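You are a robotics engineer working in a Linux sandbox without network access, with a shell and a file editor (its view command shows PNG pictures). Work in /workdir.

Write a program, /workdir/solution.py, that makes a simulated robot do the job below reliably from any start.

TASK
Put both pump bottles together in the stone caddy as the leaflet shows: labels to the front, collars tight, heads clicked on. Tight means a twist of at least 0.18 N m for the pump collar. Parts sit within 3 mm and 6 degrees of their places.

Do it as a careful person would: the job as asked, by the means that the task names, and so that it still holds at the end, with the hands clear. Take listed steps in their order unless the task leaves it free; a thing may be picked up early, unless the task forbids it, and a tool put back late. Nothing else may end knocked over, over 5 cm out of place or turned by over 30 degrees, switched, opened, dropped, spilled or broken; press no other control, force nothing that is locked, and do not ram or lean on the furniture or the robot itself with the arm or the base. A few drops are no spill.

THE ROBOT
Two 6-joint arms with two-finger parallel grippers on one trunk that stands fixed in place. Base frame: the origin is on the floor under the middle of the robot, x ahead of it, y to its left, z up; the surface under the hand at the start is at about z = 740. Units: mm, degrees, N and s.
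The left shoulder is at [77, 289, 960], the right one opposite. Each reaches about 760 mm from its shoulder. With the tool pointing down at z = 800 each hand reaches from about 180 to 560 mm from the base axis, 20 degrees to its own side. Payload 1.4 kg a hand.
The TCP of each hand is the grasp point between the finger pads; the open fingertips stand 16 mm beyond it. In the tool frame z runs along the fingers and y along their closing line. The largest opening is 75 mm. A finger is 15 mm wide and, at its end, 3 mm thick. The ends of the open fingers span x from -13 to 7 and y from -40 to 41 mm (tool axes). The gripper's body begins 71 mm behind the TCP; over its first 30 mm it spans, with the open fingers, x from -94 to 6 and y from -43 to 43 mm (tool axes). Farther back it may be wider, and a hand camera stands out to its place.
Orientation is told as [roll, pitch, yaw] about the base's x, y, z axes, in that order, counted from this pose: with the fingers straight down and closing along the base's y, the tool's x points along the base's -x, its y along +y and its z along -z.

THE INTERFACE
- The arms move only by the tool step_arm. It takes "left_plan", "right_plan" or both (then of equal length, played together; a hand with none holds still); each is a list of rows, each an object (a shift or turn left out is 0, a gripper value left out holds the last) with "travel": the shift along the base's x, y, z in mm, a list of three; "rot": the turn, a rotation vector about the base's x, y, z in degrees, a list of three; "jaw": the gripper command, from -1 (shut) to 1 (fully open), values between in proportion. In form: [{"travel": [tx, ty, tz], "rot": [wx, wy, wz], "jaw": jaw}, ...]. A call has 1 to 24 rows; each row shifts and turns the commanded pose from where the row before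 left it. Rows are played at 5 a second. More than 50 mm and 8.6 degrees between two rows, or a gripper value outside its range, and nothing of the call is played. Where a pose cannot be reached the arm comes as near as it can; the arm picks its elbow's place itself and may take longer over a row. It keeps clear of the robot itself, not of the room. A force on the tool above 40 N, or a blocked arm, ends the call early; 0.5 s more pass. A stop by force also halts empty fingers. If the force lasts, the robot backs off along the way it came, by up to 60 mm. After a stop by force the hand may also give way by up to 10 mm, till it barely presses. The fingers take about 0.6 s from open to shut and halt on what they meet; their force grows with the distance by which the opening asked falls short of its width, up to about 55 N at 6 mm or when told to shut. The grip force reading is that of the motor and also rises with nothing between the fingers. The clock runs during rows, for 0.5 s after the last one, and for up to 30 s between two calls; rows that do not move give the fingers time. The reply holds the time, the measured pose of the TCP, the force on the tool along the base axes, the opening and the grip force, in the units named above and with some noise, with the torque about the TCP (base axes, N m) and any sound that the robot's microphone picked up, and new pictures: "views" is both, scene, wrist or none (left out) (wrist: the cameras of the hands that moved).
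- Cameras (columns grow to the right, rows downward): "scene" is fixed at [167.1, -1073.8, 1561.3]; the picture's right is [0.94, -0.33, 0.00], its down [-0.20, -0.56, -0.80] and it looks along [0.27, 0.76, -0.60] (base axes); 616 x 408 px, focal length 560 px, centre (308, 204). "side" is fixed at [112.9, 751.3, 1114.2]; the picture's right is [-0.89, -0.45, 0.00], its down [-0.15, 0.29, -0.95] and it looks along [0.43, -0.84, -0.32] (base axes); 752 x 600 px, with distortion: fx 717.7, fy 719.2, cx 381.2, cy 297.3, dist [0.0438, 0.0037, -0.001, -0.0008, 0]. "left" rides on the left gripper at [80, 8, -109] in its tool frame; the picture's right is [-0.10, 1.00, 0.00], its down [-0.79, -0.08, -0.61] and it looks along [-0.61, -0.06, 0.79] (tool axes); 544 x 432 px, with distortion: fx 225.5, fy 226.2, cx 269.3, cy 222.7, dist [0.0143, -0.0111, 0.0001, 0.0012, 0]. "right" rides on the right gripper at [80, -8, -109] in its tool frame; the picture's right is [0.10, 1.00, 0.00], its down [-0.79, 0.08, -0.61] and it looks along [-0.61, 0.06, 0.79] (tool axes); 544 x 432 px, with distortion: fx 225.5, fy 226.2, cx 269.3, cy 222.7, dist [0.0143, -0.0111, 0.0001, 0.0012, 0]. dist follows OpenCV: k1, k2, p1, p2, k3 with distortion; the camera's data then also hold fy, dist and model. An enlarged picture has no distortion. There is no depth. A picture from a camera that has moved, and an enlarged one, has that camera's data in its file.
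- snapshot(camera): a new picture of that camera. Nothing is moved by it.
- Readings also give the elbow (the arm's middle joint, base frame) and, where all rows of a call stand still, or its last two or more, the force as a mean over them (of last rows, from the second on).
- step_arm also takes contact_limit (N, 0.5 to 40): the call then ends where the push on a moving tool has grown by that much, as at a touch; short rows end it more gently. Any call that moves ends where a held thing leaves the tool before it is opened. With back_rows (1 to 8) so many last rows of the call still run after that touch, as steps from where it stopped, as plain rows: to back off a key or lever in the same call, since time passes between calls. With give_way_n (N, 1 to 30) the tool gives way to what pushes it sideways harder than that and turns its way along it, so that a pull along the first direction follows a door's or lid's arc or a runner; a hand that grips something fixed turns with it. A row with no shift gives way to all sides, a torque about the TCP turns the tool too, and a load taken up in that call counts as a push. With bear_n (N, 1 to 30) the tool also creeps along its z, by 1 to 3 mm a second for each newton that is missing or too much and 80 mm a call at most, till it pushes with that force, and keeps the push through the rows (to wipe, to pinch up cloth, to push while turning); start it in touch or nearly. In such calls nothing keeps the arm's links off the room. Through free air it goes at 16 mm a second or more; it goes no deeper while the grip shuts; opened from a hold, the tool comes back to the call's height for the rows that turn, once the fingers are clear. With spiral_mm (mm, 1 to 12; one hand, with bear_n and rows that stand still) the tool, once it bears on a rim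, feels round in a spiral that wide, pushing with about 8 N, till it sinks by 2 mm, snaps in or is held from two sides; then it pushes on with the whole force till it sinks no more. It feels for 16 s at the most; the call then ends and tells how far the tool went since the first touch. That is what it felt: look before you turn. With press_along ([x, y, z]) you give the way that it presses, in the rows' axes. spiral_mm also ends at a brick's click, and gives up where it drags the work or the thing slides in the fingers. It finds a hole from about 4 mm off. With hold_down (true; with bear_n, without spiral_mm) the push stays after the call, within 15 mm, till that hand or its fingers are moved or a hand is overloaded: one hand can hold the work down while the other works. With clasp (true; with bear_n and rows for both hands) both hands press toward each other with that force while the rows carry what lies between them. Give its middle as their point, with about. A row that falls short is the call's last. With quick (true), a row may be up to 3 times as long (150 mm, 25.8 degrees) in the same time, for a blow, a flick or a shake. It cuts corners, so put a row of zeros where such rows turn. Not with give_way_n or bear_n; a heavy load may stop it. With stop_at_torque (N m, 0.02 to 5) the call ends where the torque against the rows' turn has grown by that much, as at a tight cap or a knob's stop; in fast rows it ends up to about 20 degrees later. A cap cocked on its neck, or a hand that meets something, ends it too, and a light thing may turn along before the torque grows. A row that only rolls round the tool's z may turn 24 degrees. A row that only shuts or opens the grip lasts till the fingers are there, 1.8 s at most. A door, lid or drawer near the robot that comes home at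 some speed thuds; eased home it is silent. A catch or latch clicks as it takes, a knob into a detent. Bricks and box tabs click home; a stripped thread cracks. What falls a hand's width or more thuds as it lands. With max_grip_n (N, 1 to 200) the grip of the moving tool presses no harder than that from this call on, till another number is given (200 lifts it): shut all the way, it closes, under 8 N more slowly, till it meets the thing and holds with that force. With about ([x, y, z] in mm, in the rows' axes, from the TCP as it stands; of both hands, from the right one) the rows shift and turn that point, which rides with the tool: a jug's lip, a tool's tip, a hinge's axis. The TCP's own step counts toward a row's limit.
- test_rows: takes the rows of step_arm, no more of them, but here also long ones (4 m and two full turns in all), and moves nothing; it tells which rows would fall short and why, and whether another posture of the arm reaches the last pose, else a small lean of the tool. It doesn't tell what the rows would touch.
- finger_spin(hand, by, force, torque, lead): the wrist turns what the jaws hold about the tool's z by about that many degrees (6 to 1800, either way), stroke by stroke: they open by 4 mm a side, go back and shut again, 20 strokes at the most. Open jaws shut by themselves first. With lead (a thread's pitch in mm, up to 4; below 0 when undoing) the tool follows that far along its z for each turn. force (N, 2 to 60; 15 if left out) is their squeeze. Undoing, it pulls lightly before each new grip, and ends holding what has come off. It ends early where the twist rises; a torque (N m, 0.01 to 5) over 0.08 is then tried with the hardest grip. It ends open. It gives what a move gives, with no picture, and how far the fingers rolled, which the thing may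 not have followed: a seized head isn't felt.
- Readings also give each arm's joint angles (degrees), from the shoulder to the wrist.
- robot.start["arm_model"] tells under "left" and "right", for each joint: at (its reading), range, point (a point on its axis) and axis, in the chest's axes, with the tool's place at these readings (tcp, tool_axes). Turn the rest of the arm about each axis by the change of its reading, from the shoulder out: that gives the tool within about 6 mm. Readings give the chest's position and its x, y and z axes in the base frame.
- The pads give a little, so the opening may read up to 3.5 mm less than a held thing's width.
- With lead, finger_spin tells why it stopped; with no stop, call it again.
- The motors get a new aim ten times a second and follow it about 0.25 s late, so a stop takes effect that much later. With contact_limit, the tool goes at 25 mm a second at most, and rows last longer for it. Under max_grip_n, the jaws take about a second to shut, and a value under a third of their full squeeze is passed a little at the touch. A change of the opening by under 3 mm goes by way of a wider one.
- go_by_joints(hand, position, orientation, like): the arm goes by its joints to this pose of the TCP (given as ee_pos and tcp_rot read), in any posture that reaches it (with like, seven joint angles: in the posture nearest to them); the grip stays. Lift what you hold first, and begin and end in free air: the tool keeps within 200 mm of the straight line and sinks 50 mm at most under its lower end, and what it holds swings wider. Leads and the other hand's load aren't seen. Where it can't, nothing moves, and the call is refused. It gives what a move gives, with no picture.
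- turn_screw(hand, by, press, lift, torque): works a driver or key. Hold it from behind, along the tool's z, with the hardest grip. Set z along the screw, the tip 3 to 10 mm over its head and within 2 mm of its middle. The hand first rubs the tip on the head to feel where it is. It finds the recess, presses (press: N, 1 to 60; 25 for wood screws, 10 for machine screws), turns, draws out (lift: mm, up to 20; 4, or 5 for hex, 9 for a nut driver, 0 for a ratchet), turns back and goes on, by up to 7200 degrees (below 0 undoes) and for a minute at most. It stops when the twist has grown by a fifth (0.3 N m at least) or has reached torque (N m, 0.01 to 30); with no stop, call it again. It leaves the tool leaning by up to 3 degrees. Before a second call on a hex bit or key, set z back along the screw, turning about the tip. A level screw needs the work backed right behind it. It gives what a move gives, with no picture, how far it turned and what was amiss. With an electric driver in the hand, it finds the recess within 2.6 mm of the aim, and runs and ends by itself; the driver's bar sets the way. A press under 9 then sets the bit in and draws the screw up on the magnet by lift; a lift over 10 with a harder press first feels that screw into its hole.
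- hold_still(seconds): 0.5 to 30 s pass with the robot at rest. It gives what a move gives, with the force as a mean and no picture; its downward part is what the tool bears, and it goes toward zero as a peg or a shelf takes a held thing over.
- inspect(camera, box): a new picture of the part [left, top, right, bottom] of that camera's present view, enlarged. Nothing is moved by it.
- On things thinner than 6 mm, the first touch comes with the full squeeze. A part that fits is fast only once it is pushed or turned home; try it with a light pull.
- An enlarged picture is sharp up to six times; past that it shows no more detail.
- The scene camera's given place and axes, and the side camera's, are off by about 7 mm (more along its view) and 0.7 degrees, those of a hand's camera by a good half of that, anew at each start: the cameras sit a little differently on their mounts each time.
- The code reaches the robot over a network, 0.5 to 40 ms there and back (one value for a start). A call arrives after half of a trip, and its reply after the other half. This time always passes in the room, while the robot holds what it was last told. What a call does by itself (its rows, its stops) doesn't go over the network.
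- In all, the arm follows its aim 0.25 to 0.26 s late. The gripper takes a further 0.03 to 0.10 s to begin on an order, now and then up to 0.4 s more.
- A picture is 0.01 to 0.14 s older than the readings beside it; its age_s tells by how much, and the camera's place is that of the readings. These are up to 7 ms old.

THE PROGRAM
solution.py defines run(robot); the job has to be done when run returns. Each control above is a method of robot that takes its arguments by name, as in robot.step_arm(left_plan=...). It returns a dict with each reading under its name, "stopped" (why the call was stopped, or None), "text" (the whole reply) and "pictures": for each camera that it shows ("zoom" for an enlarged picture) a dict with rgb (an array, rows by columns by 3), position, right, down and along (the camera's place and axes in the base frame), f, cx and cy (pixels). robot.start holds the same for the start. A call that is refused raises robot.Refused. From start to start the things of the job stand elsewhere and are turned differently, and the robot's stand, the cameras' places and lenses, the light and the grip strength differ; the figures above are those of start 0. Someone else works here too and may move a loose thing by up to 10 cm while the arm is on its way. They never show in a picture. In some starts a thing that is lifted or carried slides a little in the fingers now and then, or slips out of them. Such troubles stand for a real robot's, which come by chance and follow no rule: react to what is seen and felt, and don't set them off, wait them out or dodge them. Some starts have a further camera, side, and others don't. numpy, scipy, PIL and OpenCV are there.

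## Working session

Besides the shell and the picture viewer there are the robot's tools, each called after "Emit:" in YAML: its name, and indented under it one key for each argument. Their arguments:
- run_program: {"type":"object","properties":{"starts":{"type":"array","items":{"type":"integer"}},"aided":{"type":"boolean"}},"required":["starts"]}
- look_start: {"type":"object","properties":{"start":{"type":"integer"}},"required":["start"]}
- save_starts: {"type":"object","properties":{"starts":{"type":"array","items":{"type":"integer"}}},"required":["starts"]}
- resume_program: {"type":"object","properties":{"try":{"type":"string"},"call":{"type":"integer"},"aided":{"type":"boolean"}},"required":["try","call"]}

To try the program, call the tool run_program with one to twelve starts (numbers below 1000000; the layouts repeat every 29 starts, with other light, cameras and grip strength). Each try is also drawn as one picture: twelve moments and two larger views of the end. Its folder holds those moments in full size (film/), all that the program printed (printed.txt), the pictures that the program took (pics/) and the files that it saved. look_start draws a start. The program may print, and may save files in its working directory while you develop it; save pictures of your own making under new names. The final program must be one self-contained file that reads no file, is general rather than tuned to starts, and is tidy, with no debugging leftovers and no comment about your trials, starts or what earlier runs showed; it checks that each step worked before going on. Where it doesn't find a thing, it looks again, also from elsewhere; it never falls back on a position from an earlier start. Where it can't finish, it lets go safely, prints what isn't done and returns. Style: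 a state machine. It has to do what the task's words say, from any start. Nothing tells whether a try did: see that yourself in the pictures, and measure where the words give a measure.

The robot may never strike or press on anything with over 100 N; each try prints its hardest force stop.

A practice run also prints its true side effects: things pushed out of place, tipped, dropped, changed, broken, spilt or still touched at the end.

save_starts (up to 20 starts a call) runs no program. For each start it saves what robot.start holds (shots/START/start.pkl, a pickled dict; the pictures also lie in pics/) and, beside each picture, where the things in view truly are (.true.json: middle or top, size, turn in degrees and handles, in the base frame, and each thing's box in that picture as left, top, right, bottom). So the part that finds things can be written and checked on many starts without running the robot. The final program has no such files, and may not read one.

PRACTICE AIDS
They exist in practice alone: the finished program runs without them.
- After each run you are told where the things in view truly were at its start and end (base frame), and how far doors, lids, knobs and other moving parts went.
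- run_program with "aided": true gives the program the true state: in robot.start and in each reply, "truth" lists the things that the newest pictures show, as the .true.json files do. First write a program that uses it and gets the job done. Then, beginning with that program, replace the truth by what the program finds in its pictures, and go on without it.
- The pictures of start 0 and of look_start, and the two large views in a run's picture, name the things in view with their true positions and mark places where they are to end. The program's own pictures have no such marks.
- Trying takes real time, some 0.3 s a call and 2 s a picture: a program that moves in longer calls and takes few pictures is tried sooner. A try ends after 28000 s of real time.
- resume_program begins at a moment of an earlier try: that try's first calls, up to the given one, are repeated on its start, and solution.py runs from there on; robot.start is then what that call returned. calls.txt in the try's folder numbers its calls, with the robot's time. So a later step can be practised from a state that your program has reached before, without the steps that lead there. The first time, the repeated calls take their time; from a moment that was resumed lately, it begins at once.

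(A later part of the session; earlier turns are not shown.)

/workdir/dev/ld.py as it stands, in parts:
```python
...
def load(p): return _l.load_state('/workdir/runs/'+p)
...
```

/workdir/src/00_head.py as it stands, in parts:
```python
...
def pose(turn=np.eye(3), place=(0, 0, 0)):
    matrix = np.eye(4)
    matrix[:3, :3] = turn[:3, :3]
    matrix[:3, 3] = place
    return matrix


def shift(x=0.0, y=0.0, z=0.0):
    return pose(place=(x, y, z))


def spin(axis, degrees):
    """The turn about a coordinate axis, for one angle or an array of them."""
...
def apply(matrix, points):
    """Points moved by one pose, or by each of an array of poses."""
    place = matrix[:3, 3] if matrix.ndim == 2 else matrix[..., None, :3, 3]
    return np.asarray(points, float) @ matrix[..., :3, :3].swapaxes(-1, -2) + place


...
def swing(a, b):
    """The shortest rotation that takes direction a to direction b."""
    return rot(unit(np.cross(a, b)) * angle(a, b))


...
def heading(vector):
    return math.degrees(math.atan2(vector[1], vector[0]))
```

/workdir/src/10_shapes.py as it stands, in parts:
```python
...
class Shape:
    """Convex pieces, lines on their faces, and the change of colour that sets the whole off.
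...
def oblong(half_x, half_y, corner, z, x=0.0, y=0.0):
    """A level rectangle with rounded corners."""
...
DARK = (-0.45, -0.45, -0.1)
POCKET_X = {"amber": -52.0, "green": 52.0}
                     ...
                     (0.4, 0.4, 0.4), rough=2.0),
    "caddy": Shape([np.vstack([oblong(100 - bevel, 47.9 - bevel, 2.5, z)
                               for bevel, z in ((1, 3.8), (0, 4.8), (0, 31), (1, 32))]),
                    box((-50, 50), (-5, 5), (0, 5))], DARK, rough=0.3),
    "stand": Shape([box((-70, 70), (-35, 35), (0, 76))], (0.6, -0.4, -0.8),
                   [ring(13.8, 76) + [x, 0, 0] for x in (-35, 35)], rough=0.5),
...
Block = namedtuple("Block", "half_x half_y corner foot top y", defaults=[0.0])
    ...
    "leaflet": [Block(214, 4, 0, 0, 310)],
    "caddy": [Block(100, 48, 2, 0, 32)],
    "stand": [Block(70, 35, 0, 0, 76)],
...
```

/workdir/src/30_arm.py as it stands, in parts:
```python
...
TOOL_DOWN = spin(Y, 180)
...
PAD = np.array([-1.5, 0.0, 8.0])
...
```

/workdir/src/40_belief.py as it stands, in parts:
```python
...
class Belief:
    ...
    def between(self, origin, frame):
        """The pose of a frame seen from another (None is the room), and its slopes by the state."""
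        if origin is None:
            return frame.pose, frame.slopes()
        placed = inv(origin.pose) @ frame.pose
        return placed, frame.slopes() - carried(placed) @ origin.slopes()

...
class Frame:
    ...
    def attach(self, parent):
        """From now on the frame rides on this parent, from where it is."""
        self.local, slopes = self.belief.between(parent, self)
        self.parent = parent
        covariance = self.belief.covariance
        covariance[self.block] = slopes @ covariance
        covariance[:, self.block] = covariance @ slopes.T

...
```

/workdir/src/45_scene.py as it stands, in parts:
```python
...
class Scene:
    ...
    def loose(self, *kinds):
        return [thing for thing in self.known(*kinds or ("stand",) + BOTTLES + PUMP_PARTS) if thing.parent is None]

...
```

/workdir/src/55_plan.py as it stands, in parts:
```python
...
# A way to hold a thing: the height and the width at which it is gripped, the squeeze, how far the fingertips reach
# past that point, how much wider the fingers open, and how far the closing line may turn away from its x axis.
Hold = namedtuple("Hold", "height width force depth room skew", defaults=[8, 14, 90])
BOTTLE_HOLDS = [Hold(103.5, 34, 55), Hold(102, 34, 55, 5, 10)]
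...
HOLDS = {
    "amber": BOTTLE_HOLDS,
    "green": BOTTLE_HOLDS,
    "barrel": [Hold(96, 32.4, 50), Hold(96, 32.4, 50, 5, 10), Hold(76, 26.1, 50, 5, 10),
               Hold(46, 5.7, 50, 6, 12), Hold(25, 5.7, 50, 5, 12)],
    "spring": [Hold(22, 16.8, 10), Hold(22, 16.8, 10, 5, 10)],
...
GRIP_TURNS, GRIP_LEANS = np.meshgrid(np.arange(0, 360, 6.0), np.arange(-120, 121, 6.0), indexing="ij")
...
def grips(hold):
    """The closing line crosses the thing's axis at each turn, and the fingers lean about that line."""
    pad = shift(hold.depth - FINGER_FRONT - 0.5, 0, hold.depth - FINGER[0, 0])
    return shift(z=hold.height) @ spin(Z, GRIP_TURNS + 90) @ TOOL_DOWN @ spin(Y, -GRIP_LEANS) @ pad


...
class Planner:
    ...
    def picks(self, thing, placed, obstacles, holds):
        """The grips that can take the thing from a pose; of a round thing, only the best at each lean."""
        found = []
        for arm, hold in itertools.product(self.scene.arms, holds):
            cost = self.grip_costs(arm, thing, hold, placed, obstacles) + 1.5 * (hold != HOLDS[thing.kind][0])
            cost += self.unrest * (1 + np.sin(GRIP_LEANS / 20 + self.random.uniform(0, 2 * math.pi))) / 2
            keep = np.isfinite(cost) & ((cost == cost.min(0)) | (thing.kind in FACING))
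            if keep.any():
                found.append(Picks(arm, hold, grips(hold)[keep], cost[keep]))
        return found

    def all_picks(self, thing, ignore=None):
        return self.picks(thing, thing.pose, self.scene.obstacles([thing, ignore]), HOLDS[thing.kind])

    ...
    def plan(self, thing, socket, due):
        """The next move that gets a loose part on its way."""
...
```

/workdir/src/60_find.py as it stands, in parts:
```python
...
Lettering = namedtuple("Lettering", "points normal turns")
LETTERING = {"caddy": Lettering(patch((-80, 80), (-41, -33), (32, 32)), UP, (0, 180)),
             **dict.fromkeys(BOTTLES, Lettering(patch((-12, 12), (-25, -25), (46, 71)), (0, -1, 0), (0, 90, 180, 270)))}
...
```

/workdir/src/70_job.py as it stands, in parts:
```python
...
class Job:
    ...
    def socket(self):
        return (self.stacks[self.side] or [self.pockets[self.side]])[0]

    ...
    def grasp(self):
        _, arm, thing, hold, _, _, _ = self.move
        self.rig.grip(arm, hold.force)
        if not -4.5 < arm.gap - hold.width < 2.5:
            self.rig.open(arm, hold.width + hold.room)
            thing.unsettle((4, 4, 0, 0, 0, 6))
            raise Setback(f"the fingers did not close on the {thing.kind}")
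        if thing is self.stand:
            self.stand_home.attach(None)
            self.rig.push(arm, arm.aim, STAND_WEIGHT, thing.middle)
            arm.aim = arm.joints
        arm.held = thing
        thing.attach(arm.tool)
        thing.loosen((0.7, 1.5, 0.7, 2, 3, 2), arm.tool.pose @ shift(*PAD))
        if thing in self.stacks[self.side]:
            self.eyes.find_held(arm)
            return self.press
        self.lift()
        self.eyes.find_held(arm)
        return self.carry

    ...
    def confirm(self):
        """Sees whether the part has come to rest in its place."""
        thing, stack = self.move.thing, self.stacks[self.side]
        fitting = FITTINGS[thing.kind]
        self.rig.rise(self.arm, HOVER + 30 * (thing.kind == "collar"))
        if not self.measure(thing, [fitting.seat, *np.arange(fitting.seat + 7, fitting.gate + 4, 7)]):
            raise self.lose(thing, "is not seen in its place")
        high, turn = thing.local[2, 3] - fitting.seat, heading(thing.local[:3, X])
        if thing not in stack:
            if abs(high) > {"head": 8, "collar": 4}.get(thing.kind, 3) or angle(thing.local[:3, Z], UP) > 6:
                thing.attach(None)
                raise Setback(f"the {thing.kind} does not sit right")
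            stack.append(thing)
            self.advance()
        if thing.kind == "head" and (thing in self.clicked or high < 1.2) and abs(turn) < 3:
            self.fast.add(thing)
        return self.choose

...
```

View /workdir/tmp/a.png

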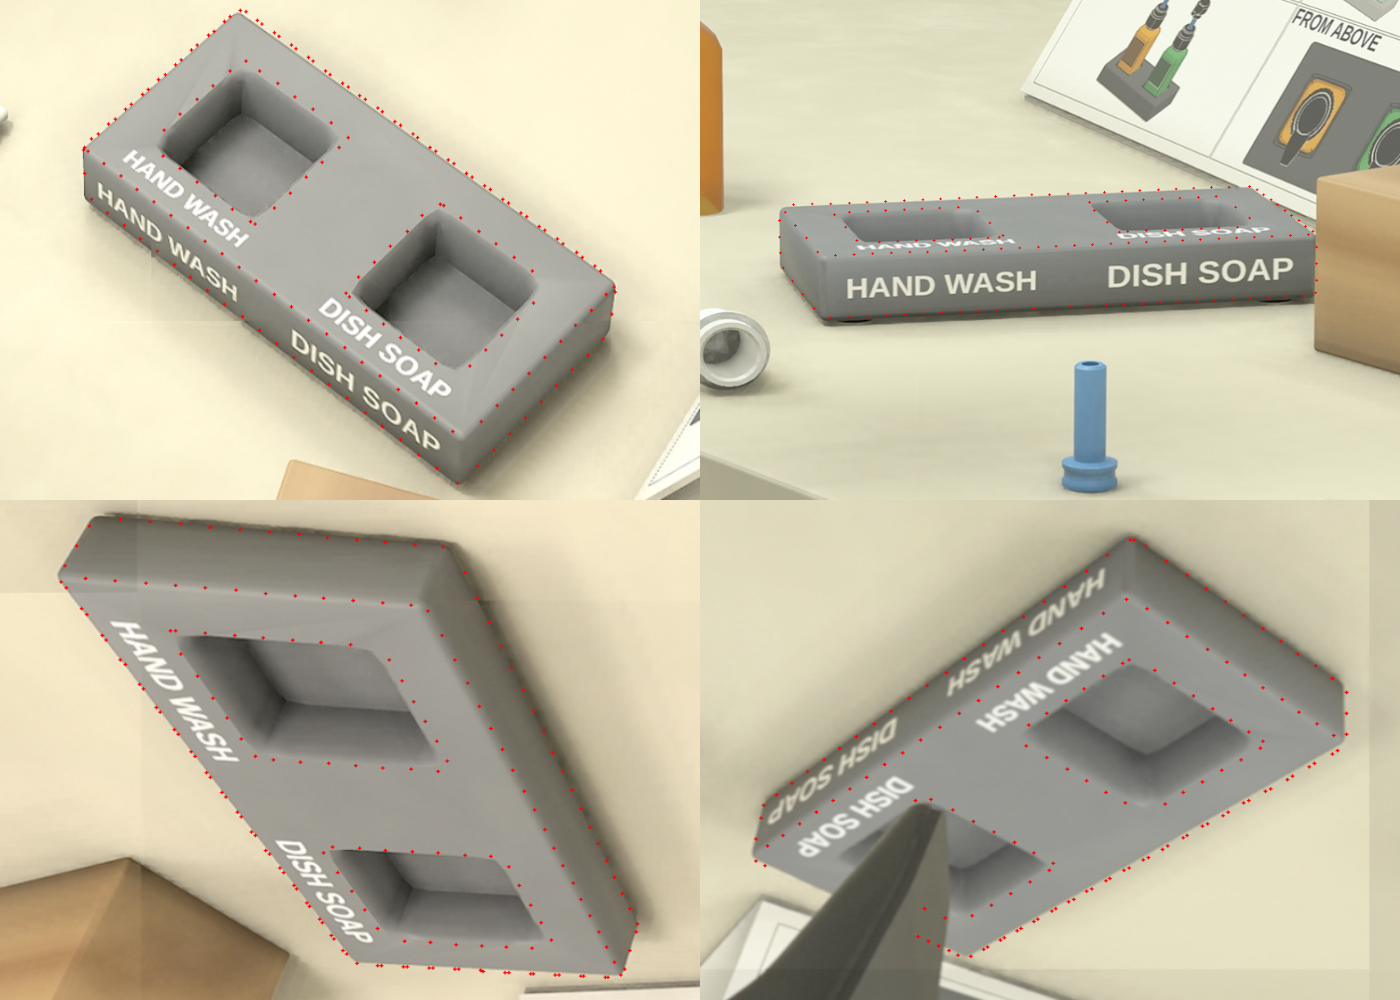

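```bash
cd /workdir && export OMP_NUM_THREADS=1 OPENBLAS_NUM_THREADS=1; cat > tmp/s.py <<'EOF'
from dev.sub import *
between('src/10_shapes.py','    "caddy": Shape(','    "stand": Shape(','''    "caddy": Shape([np.vstack([oblong(100 - bevel, 47.9 - bevel, 2.5, z) for bevel, z in ((0, 0), (0, 30), (1, 31))])], DARK,
                   [oblong(99.5, 47.4, 2.5, 30.6)] + [oblong(28.3, 28.3, 6, 31, x) for x in POCKET_X.values()],
                   rough=0.3, shade=5),
''')
sub('src/10_shapes.py','Block(100, 48, 2, 0, 32)','Block(100, 48, 2, 0, 31)')
sub('src/60_find.py','(32, 32)','(31, 31)')
sub('src/70_job.py','''            if abs(high) > {"head": 8, "collar": 4}.get(thing.kind, 3) or''','''            if abs(high) > (8 if thing.kind == "head" else 5) or''')
EOF
python -m tmp.s; python -m tmp.t6 30 31 33 35 36 37; dev/L 024_start15 KNOWN | tail -1; cat tmp/t3.py; cat > tmp/t10.py <<'EOF'
from dev.ld import *
j=load('024_start15/st/192_choose.pkl')
L=j.finder.leaflet;print(L.pose[:3,3],heading(L.pose[:3,0]))
for b in j.scene.loose('barrel'):
    print(b.middle,[(p.arm.name,HOLDS['barrel'].index(p.hold),p.costs.min()) for p in j.planner.all_picks(b)],[(p.arm.name,HOLDS['barrel'].index(p.hold),p.costs.min()) for p in j.planner.all_picks(b,j.stand)])
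print(j.stand and (j.stand.middle,[(p.arm.name,p.costs.min()) for p in j.planner.all_picks(j.stand)]))
a=j.scene.arms[1];print(a.base.pose[:3,3],a.linkage.offsets)
EOF
python -m tmp.t10
```

```text
30  14/16 14/15 15/15 15/4 15/4 15/3 22s maxerr 5.4 {} leaflet[902. -90.]y-104t3 stand[ 622. -415.]y90t3
31  12/12 11/11 14/16 15/7 15/6 15/4 22s maxerr 7.2 {} leaflet[875. -99.]y-82t3 !spring[ 319. -155.] d3 y0 t1 [0]
33  15/17 15/15 14/14 14/5 15/4 15/4 23s maxerr 4.9 {} leaflet[918. 144.]y-90t3 !barrel[ 347. -279.] d2 y-1 t1 [0]
35  15/18 15/13 15/15 15/8 15/5 15/3 23s maxerr 8.0 {} leaflet[960.  34.]y-86t3 !head[377. 246.] d9 y-0 t3 [0] !head[582. 251.] d8 y0 t3 [0] !spring[396.   9.] d8 y-0 t3 [0]
36  15/17 15/14 15/15 15/7 15/5 15/2 21s maxerr 7.6 {} leaflet[ 918. -223.]y-88t3
37  14/16 14/18 14/14 15/6 15/7 15/6 24s maxerr 5.4 {} leaflet[868. 147.]y-70t3
60
[340 t386 c76] KNOWN {} lea[1025 -266]t3 cad[ 576 -160]t3 sta[ 675 -419]t3 bar[ 773 -449]t3 col[457 -38]t3 col[501 35]t3 hea[508 200]t3 hea[501 111]t3 pis[ 452 -539]t3 pis[ 495 -459]t3 spr[ 463 -305]t3 spr[ 413
from dev.lib import *
from dev.fake import KIND
from dev.layouts import layout
import pickle,sys,time
for n in map(int,sys.argv[1:]):
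    class R: start=pickle.load(open(f'shots/{n}/start.pkl','rb'))
    sc=Scene(R.start);fi=Finder(Eyes(Rig(R,sc),sc));pl=Planner(sc)
    for t in layout(n)+([dict(name='pump stand',centre={1:[622,-415,778],4:[622,-215,778]}.get(n,[572,-265,778]),yaw=-90)] if not any('stand' in t['name'] for t in layout(n)) else []):
        k=KIND[t['name']]
        if k=='leaflet': continue
        th=fi.enlist(k);th.put(None,true_pose(k,t),(1,1,.2,.2,.2,1));th.trust=3
    for c in sc.fixed_cameras: fi.place_leaflet(Picture(c,R.start['pictures'][c.name]))
    caddy=sc.known('caddy')[0];stand=sc.known('stand')[0];home=Frame(sc.belief,None,stand.pose,np.zeros(6))
    P={s:Frame(sc.belief,caddy,shift(x=POCKET_X[s],z=8),np.zeros(6)) for s in BOTTLES};pl.reserved=[(p,FINISHED_BOTTLE) for p in P.values()]+[(home,stand.blocks)]
    M=np.array([t.middle[:2] for t in sc.loose()]);pl.table=np.array([[M[:,0].min(),-620],M.max(0)])
    s='';t0=time.process_time();st={k:[] for k in BOTTLES}
    for it in range(30):
        level=min(map(len,st.values()))
        if level==6: break
        due={t:sd for sd in BOTTLES if len(st[sd])==level for t in sc.loose(((sd,)+PUMP_PARTS)[level])}
        if not due: s+=' nopart';break
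        awk=[t for t in sc.loose(*PUMP_PARTS,*BOTTLES) if pl.is_awkward(t) and (t.kind not in BOTTLES)]
        if not awk and norm(stand.pose-home.pose)>15:
            m=cheapest(pl.putting(stand,p,home.pose) for p in pl.picks(stand,stand.pose,sc.obstacles([stand]),HOLDS['stand']))
        else: m=cheapest(pl.plan(t,P[due.get(t,'amber')].pose,t in due) for t in awk or due)
        if not m: s+=f' NONE {[(t.kind,t.middle.round()) for t in awk or due]}';break
        s+=f" {m.thing.kind[:2]}{HOLDS[m.thing.kind].index(m.hold) or ''}:{m.cost:.0f}{m.arm.name[0]}{'' if m.final else '*'}"
        if m.final: sd=due[m.thing];m.thing.put(P[sd],shift(z=FITTINGS[m.thing.kind].seat),np.zeros(6));st[sd].append(m.thing)
        else: m.thing.put(None,m.goal,np.zeros(6))
        if m.final and m.thing.kind=='collar': a,G,e=pl.stroke(m.thing,P[sd].pose@shift(z=98.5));s+=f'({a.name[0]}{6*len(G)-6}/{angle(G[0,:3,2],-UP):.0f})'
    print(n,s,f'{time.process_time()-t0:.0f}s',flush=True)
[ 878. -246.  740.] -98.0
[ 773.2  -449.79  751.75] [] []
(array([ 674.94, -419.15,  778.12]), [('right', np.float64(3.0169638947171136e-08))])
[  55.81 -300.9   962.41] [ 0.16  1.3   0.02 -1.48  1.63  0.4 ]
```

```bash
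cd /workdir && export OMP_NUM_THREADS=1 OPENBLAS_NUM_THREADS=1; cat > tmp/s.py <<'EOF'
from dev.sub import *
sub('src/55_plan.py','''# past that point, how much wider the fingers open, and how far the closing line may turn away from its x axis.
Hold = namedtuple("Hold", "height width force depth room skew", defaults=[8, 14, 90])''','''# past that point, how much wider the fingers open, how far the closing line may turn away from its x axis, and the
# slant at which the fingers meet it, so that it swings round as they close.
Hold = namedtuple("Hold", "height width force depth room skew slant", defaults=[8, 14, 90, 0])''',
'Hold(25, 5.7, 50, 5, 12)],','Hold(25, 5.7, 50, 5, 12), Hold(9, 5.7, 50, 4, 12),\n               Hold(9, 5.7, 50, 4, 24, 90, -30), Hold(9, 5.7, 50, 4, 24, 90, 30)],',
'spin(Z, GRIP_TURNS + 90) @ TOOL_DOWN','spin(Z, GRIP_TURNS + 90) @ spin(X, hold.slant) @ TOOL_DOWN',
'+ 1.5 * (hold != HOLDS[thing.kind][0])\n','+ 1.5 * math.sqrt(HOLDS[thing.kind].index(hold))\n')
sub('src/70_job.py','''        thing.attach(arm.tool)
''','''        thing.attach(arm.tool)
        axis = thing.local[:3, Z]
        thing.local = pose(swing(axis, axis * (1, 0, 1)), PAD) @ shift(*-PAD) @ thing.local
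''')
EOF
python -m tmp.s; cat > tmp/t10.py <<'EOF'
from dev.ld import *
import time
j=load('024_start15/st/192_choose.pkl')
b=j.scene.loose('barrel')[0];P=b.local
for d in (0,10,20):
  for yaw in (0,-30,-50):
    m=apply(P,b.shape.middle);b.local=shift(d)@shift(*m)@spin(Z,yaw)@shift(*-m)@P;t0=time.time()
    print(d,yaw,[(HOLDS['barrel'].index(p.hold),round(p.costs.min(),1)) for p in j.planner.all_picks(b,j.stand)],round(time.time()-t0,2))
b.local=P;m=j.planner.plan(b,j.socket.pose,True);print(m and (m.cost,m.thing.kind))
EOF
python -m tmp.t10; dev/L 024_start1 . | grep -B3 'SETB' | cut -c1-150;dev/L 024_start3 . | grep -B9 'SETB' | cut -c1-150; dev/L 024_start4 . | grep -B9 'SETB.*between' | cut -c1-150; dev/L 024_start16 . | grep -B4 'SETB.*no free' | cut -c1-150
```

```text
0 0 [(5, np.float64(11.0))] 0.07
0 -30 [(3, np.float64(9.6)), (4, np.float64(12.0))] 0.07
0 -50 [(3, np.float64(8.8)), (4, np.float64(11.4))] 0.07
10 0 [] 0.06
10 -30 [(3, np.float64(11.4))] 0.07
10 -50 [(3, np.float64(10.6))] 0.07
20 0 [] 0.06
20 -30 [(3, np.float64(14.5))] 0.06
20 -50 [] 0.07
(np.float64(20.02853474585251), 'stand')
[244 t234 c32] == approach
[245 t237 c32] right 10 rows [ -18.4 -365.9 -106.2] -> [ 494.3 -535.9 812.2] F [ 3.5 -1.1 -0.4] T [0.05, 0.04, -0.07] gap 30.1 0.0 
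[246 t237 c32] fit 169 right spring m0.00 s1.00 x0 step [-0. 0. -0. -0. 0. 0.] scale 8.1
[246 t237 c32] SETBACK approach the spring is not where it was
[64 t37 c23] barrel at [ 707. -374.9 751.7] tilt 84.0 yaw 163.5 TRUE d=[ 3. -5.9 -0.3] tilt 84 yaw 164.0
[65 t38 c23] right 2 rows [ 3.6 2. -11.5] -> [ 695.3 -344.2 783.3] F [-11. -0.1 1.3] T [-0.02, 0.0, 0.03] gap 36.3 0.2 
[66 t38 c23] fit 49 right barrel m0.48 s1.00 x2 step [ 1.2 1.2 -0.7 -0. -0.3 -0.4] scale 3.6
[67 t39 c23] right 2 rows [ 3.5 -1.5 -7.3] -> [ 699.9 -345.7 775.4] F [-10.7 0.7 2.2] T [-0.07, -0.04, 0.0] gap 36.3 0.0 
[68 t40 c23] right 1 rows [-0.6 -0.1 0. ] -> [ 698.8 -344.7 773.9] F [ 3.2 -1.2 -0.7] T [-0.03, 0.01, 0.03] gap 36.3 0.1 
[69 t40 c23] right 1 rows [-0.1 -0.5 0.6] -> [ 697.8 -344.9 774.1] F [-6.9 0.2 1.6] T [-0.03, -0.04, 0.02] gap 36.3 0.0 
[70 t41 c23] right 1 rows [ 0.3 -0.4 0.6] -> [ 697.9 -345. 776.3] F [10.5 -1.3 -2.9] T [0.09, 0.05, 0.01] gap 36.3 0.1 
[71 t42 c23] right 3 rows [ 8.2 -3.2 -15.1] -> [ 706.4 -348. 766.4] F [-8.2 1. 5. ] T [-0.01, 0.09, 0.05] gap 36.3 0.3 
[72 t42 c23] fit 50 right barrel m0.53 s1.00 x3 step [ 2.1 2.8 -0.2 0.6 -0.6 -0.2] scale 3.7
[72 t42 c23] SETBACK approach the barrel is not between the fingers
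[216 t196 c33] == choose
[216 t196 c34] MOVE barrel amber right hold 0 cost 4.23 final True lean -72.0 from [ 347. -285. 752.] to [532. 22.] pick [ 3. 17. 141. 12. -2. -15.]
[216 t196 c34] == approach
[217 t200 c34] right 13 rows [-327.2 -333.5 -106. ] -> [ 304.3 -292.7 802.3] F [ 1.6 0.1 -0.3] T [-0.02, 0.04, -0.04] gap 45.8 0.1 
[218 t200 c34] fit 141 right barrel m0.69 s1.00 x2 step [ 0.5 -0.6 1. 0.4 1.4 0.1] scale 4.0
[218 t200 c34] barrel at [ 346.3 -286.7 751.8] tilt 84.1 yaw -69.3 TRUE d=[ 0.3 -7.7 -1.2] tilt 91 yaw -69.0
[219 t202 c34] right 2 rows [ -1.7 -3.2 -12.8] -> [ 302. -294.9 791.6] F [-1.3 0.1 -0.5] T [-0.01, -0.05, -0.06] gap 45.8 0.0 
[220 t203 c34] right 3 rows [ -0.3 -0.7 -25.4] -> [ 302.4 -298.2 765.5] F [ 0.8 1. -0.4] T [-0.01, 0.02, -0.04] gap 45.8 0.0 
[221 t203 c34] fit 142 right barrel m0.55 s1.00 x3 step [-0.5 0.1 0.9 0.6 0.4 -0. ] scale 5.2
[221 t203 c34] SETBACK approach the barrel is not between the fingers
[688 t555 c70] KNOWN {} lea[768 -29]t3 cad[475 -60]t3 sta[ 571 -317]t3 gre[510 188]t3 col[323 156]t3 col[412 56]t3 hea[487 348]t3 hea[526 259]t3 pis[ 
[688 t555 c70] == carry
[688 t555 c71] MOVE amber amber right hold 0 cost 1.66 final False lean 74.0 from [523. -71. 836.] to [367. 305.] pick [ 36. 29. 124. -43. 30. 10.]
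[688 t555 c71] == carry
[688 t555 c71] SETBACK carry the right arm has no free way
```

```bash
cd /workdir && ls && ls src dev runs | head -120 && wc -l src/*.py
```

```text
dev
exp
old
pics
runs
shots
solution.py
src
start0
tmp
dev:
B
L
R
aid.py
build.py
errs.py
fake.py
layouts.py
ld.py
lg.py
lib.py
mon.sh
mont.py
ov.sh
params.json
params.py
shapefit.py
springs.py
state.py
sub.py
t.py
t1.py
top.py
trace.py
truecam.py
truecam2.py
wrap.py

runs:
001_start0
003_start0
004_start0
004_start10
004_start5
004_start9
005_start0
006_start0
007_start0
008_start0
008_start5
008_start9
009_start0
010_start0
011_start0
012_start9
013_start9
014_start9
015_start9
016_start9
017_start9
018_start9
019_start9
020_start9
021_start30
021_start31
021_start33
021_start35
021_start36
021_start37
021_start40
021_start41
021_start42
021_start44
021_start45
021_start47
022_start7
023_start7
023_start9
024_start0
024_start1
024_start15
024_start16
024_start3
024_start4
024_start5
024_start6

src:
00_head.py
10_shapes.py
20_vision.py
30_arm.py
40_belief.py
45_scene.py
50_rig.py
55_plan.py
60_find.py
70_job.py
   112 src/00_head.py
   223 src/10_shapes.py
   246 src/20_vision.py
   103 src/30_arm.py
   230 src/40_belief.py
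    90 src/45_scene.py
   229 src/50_rig.py
   306 src/55_plan.py
   242 src/60_find.py
   479 src/70_job.py
  2260 total
```

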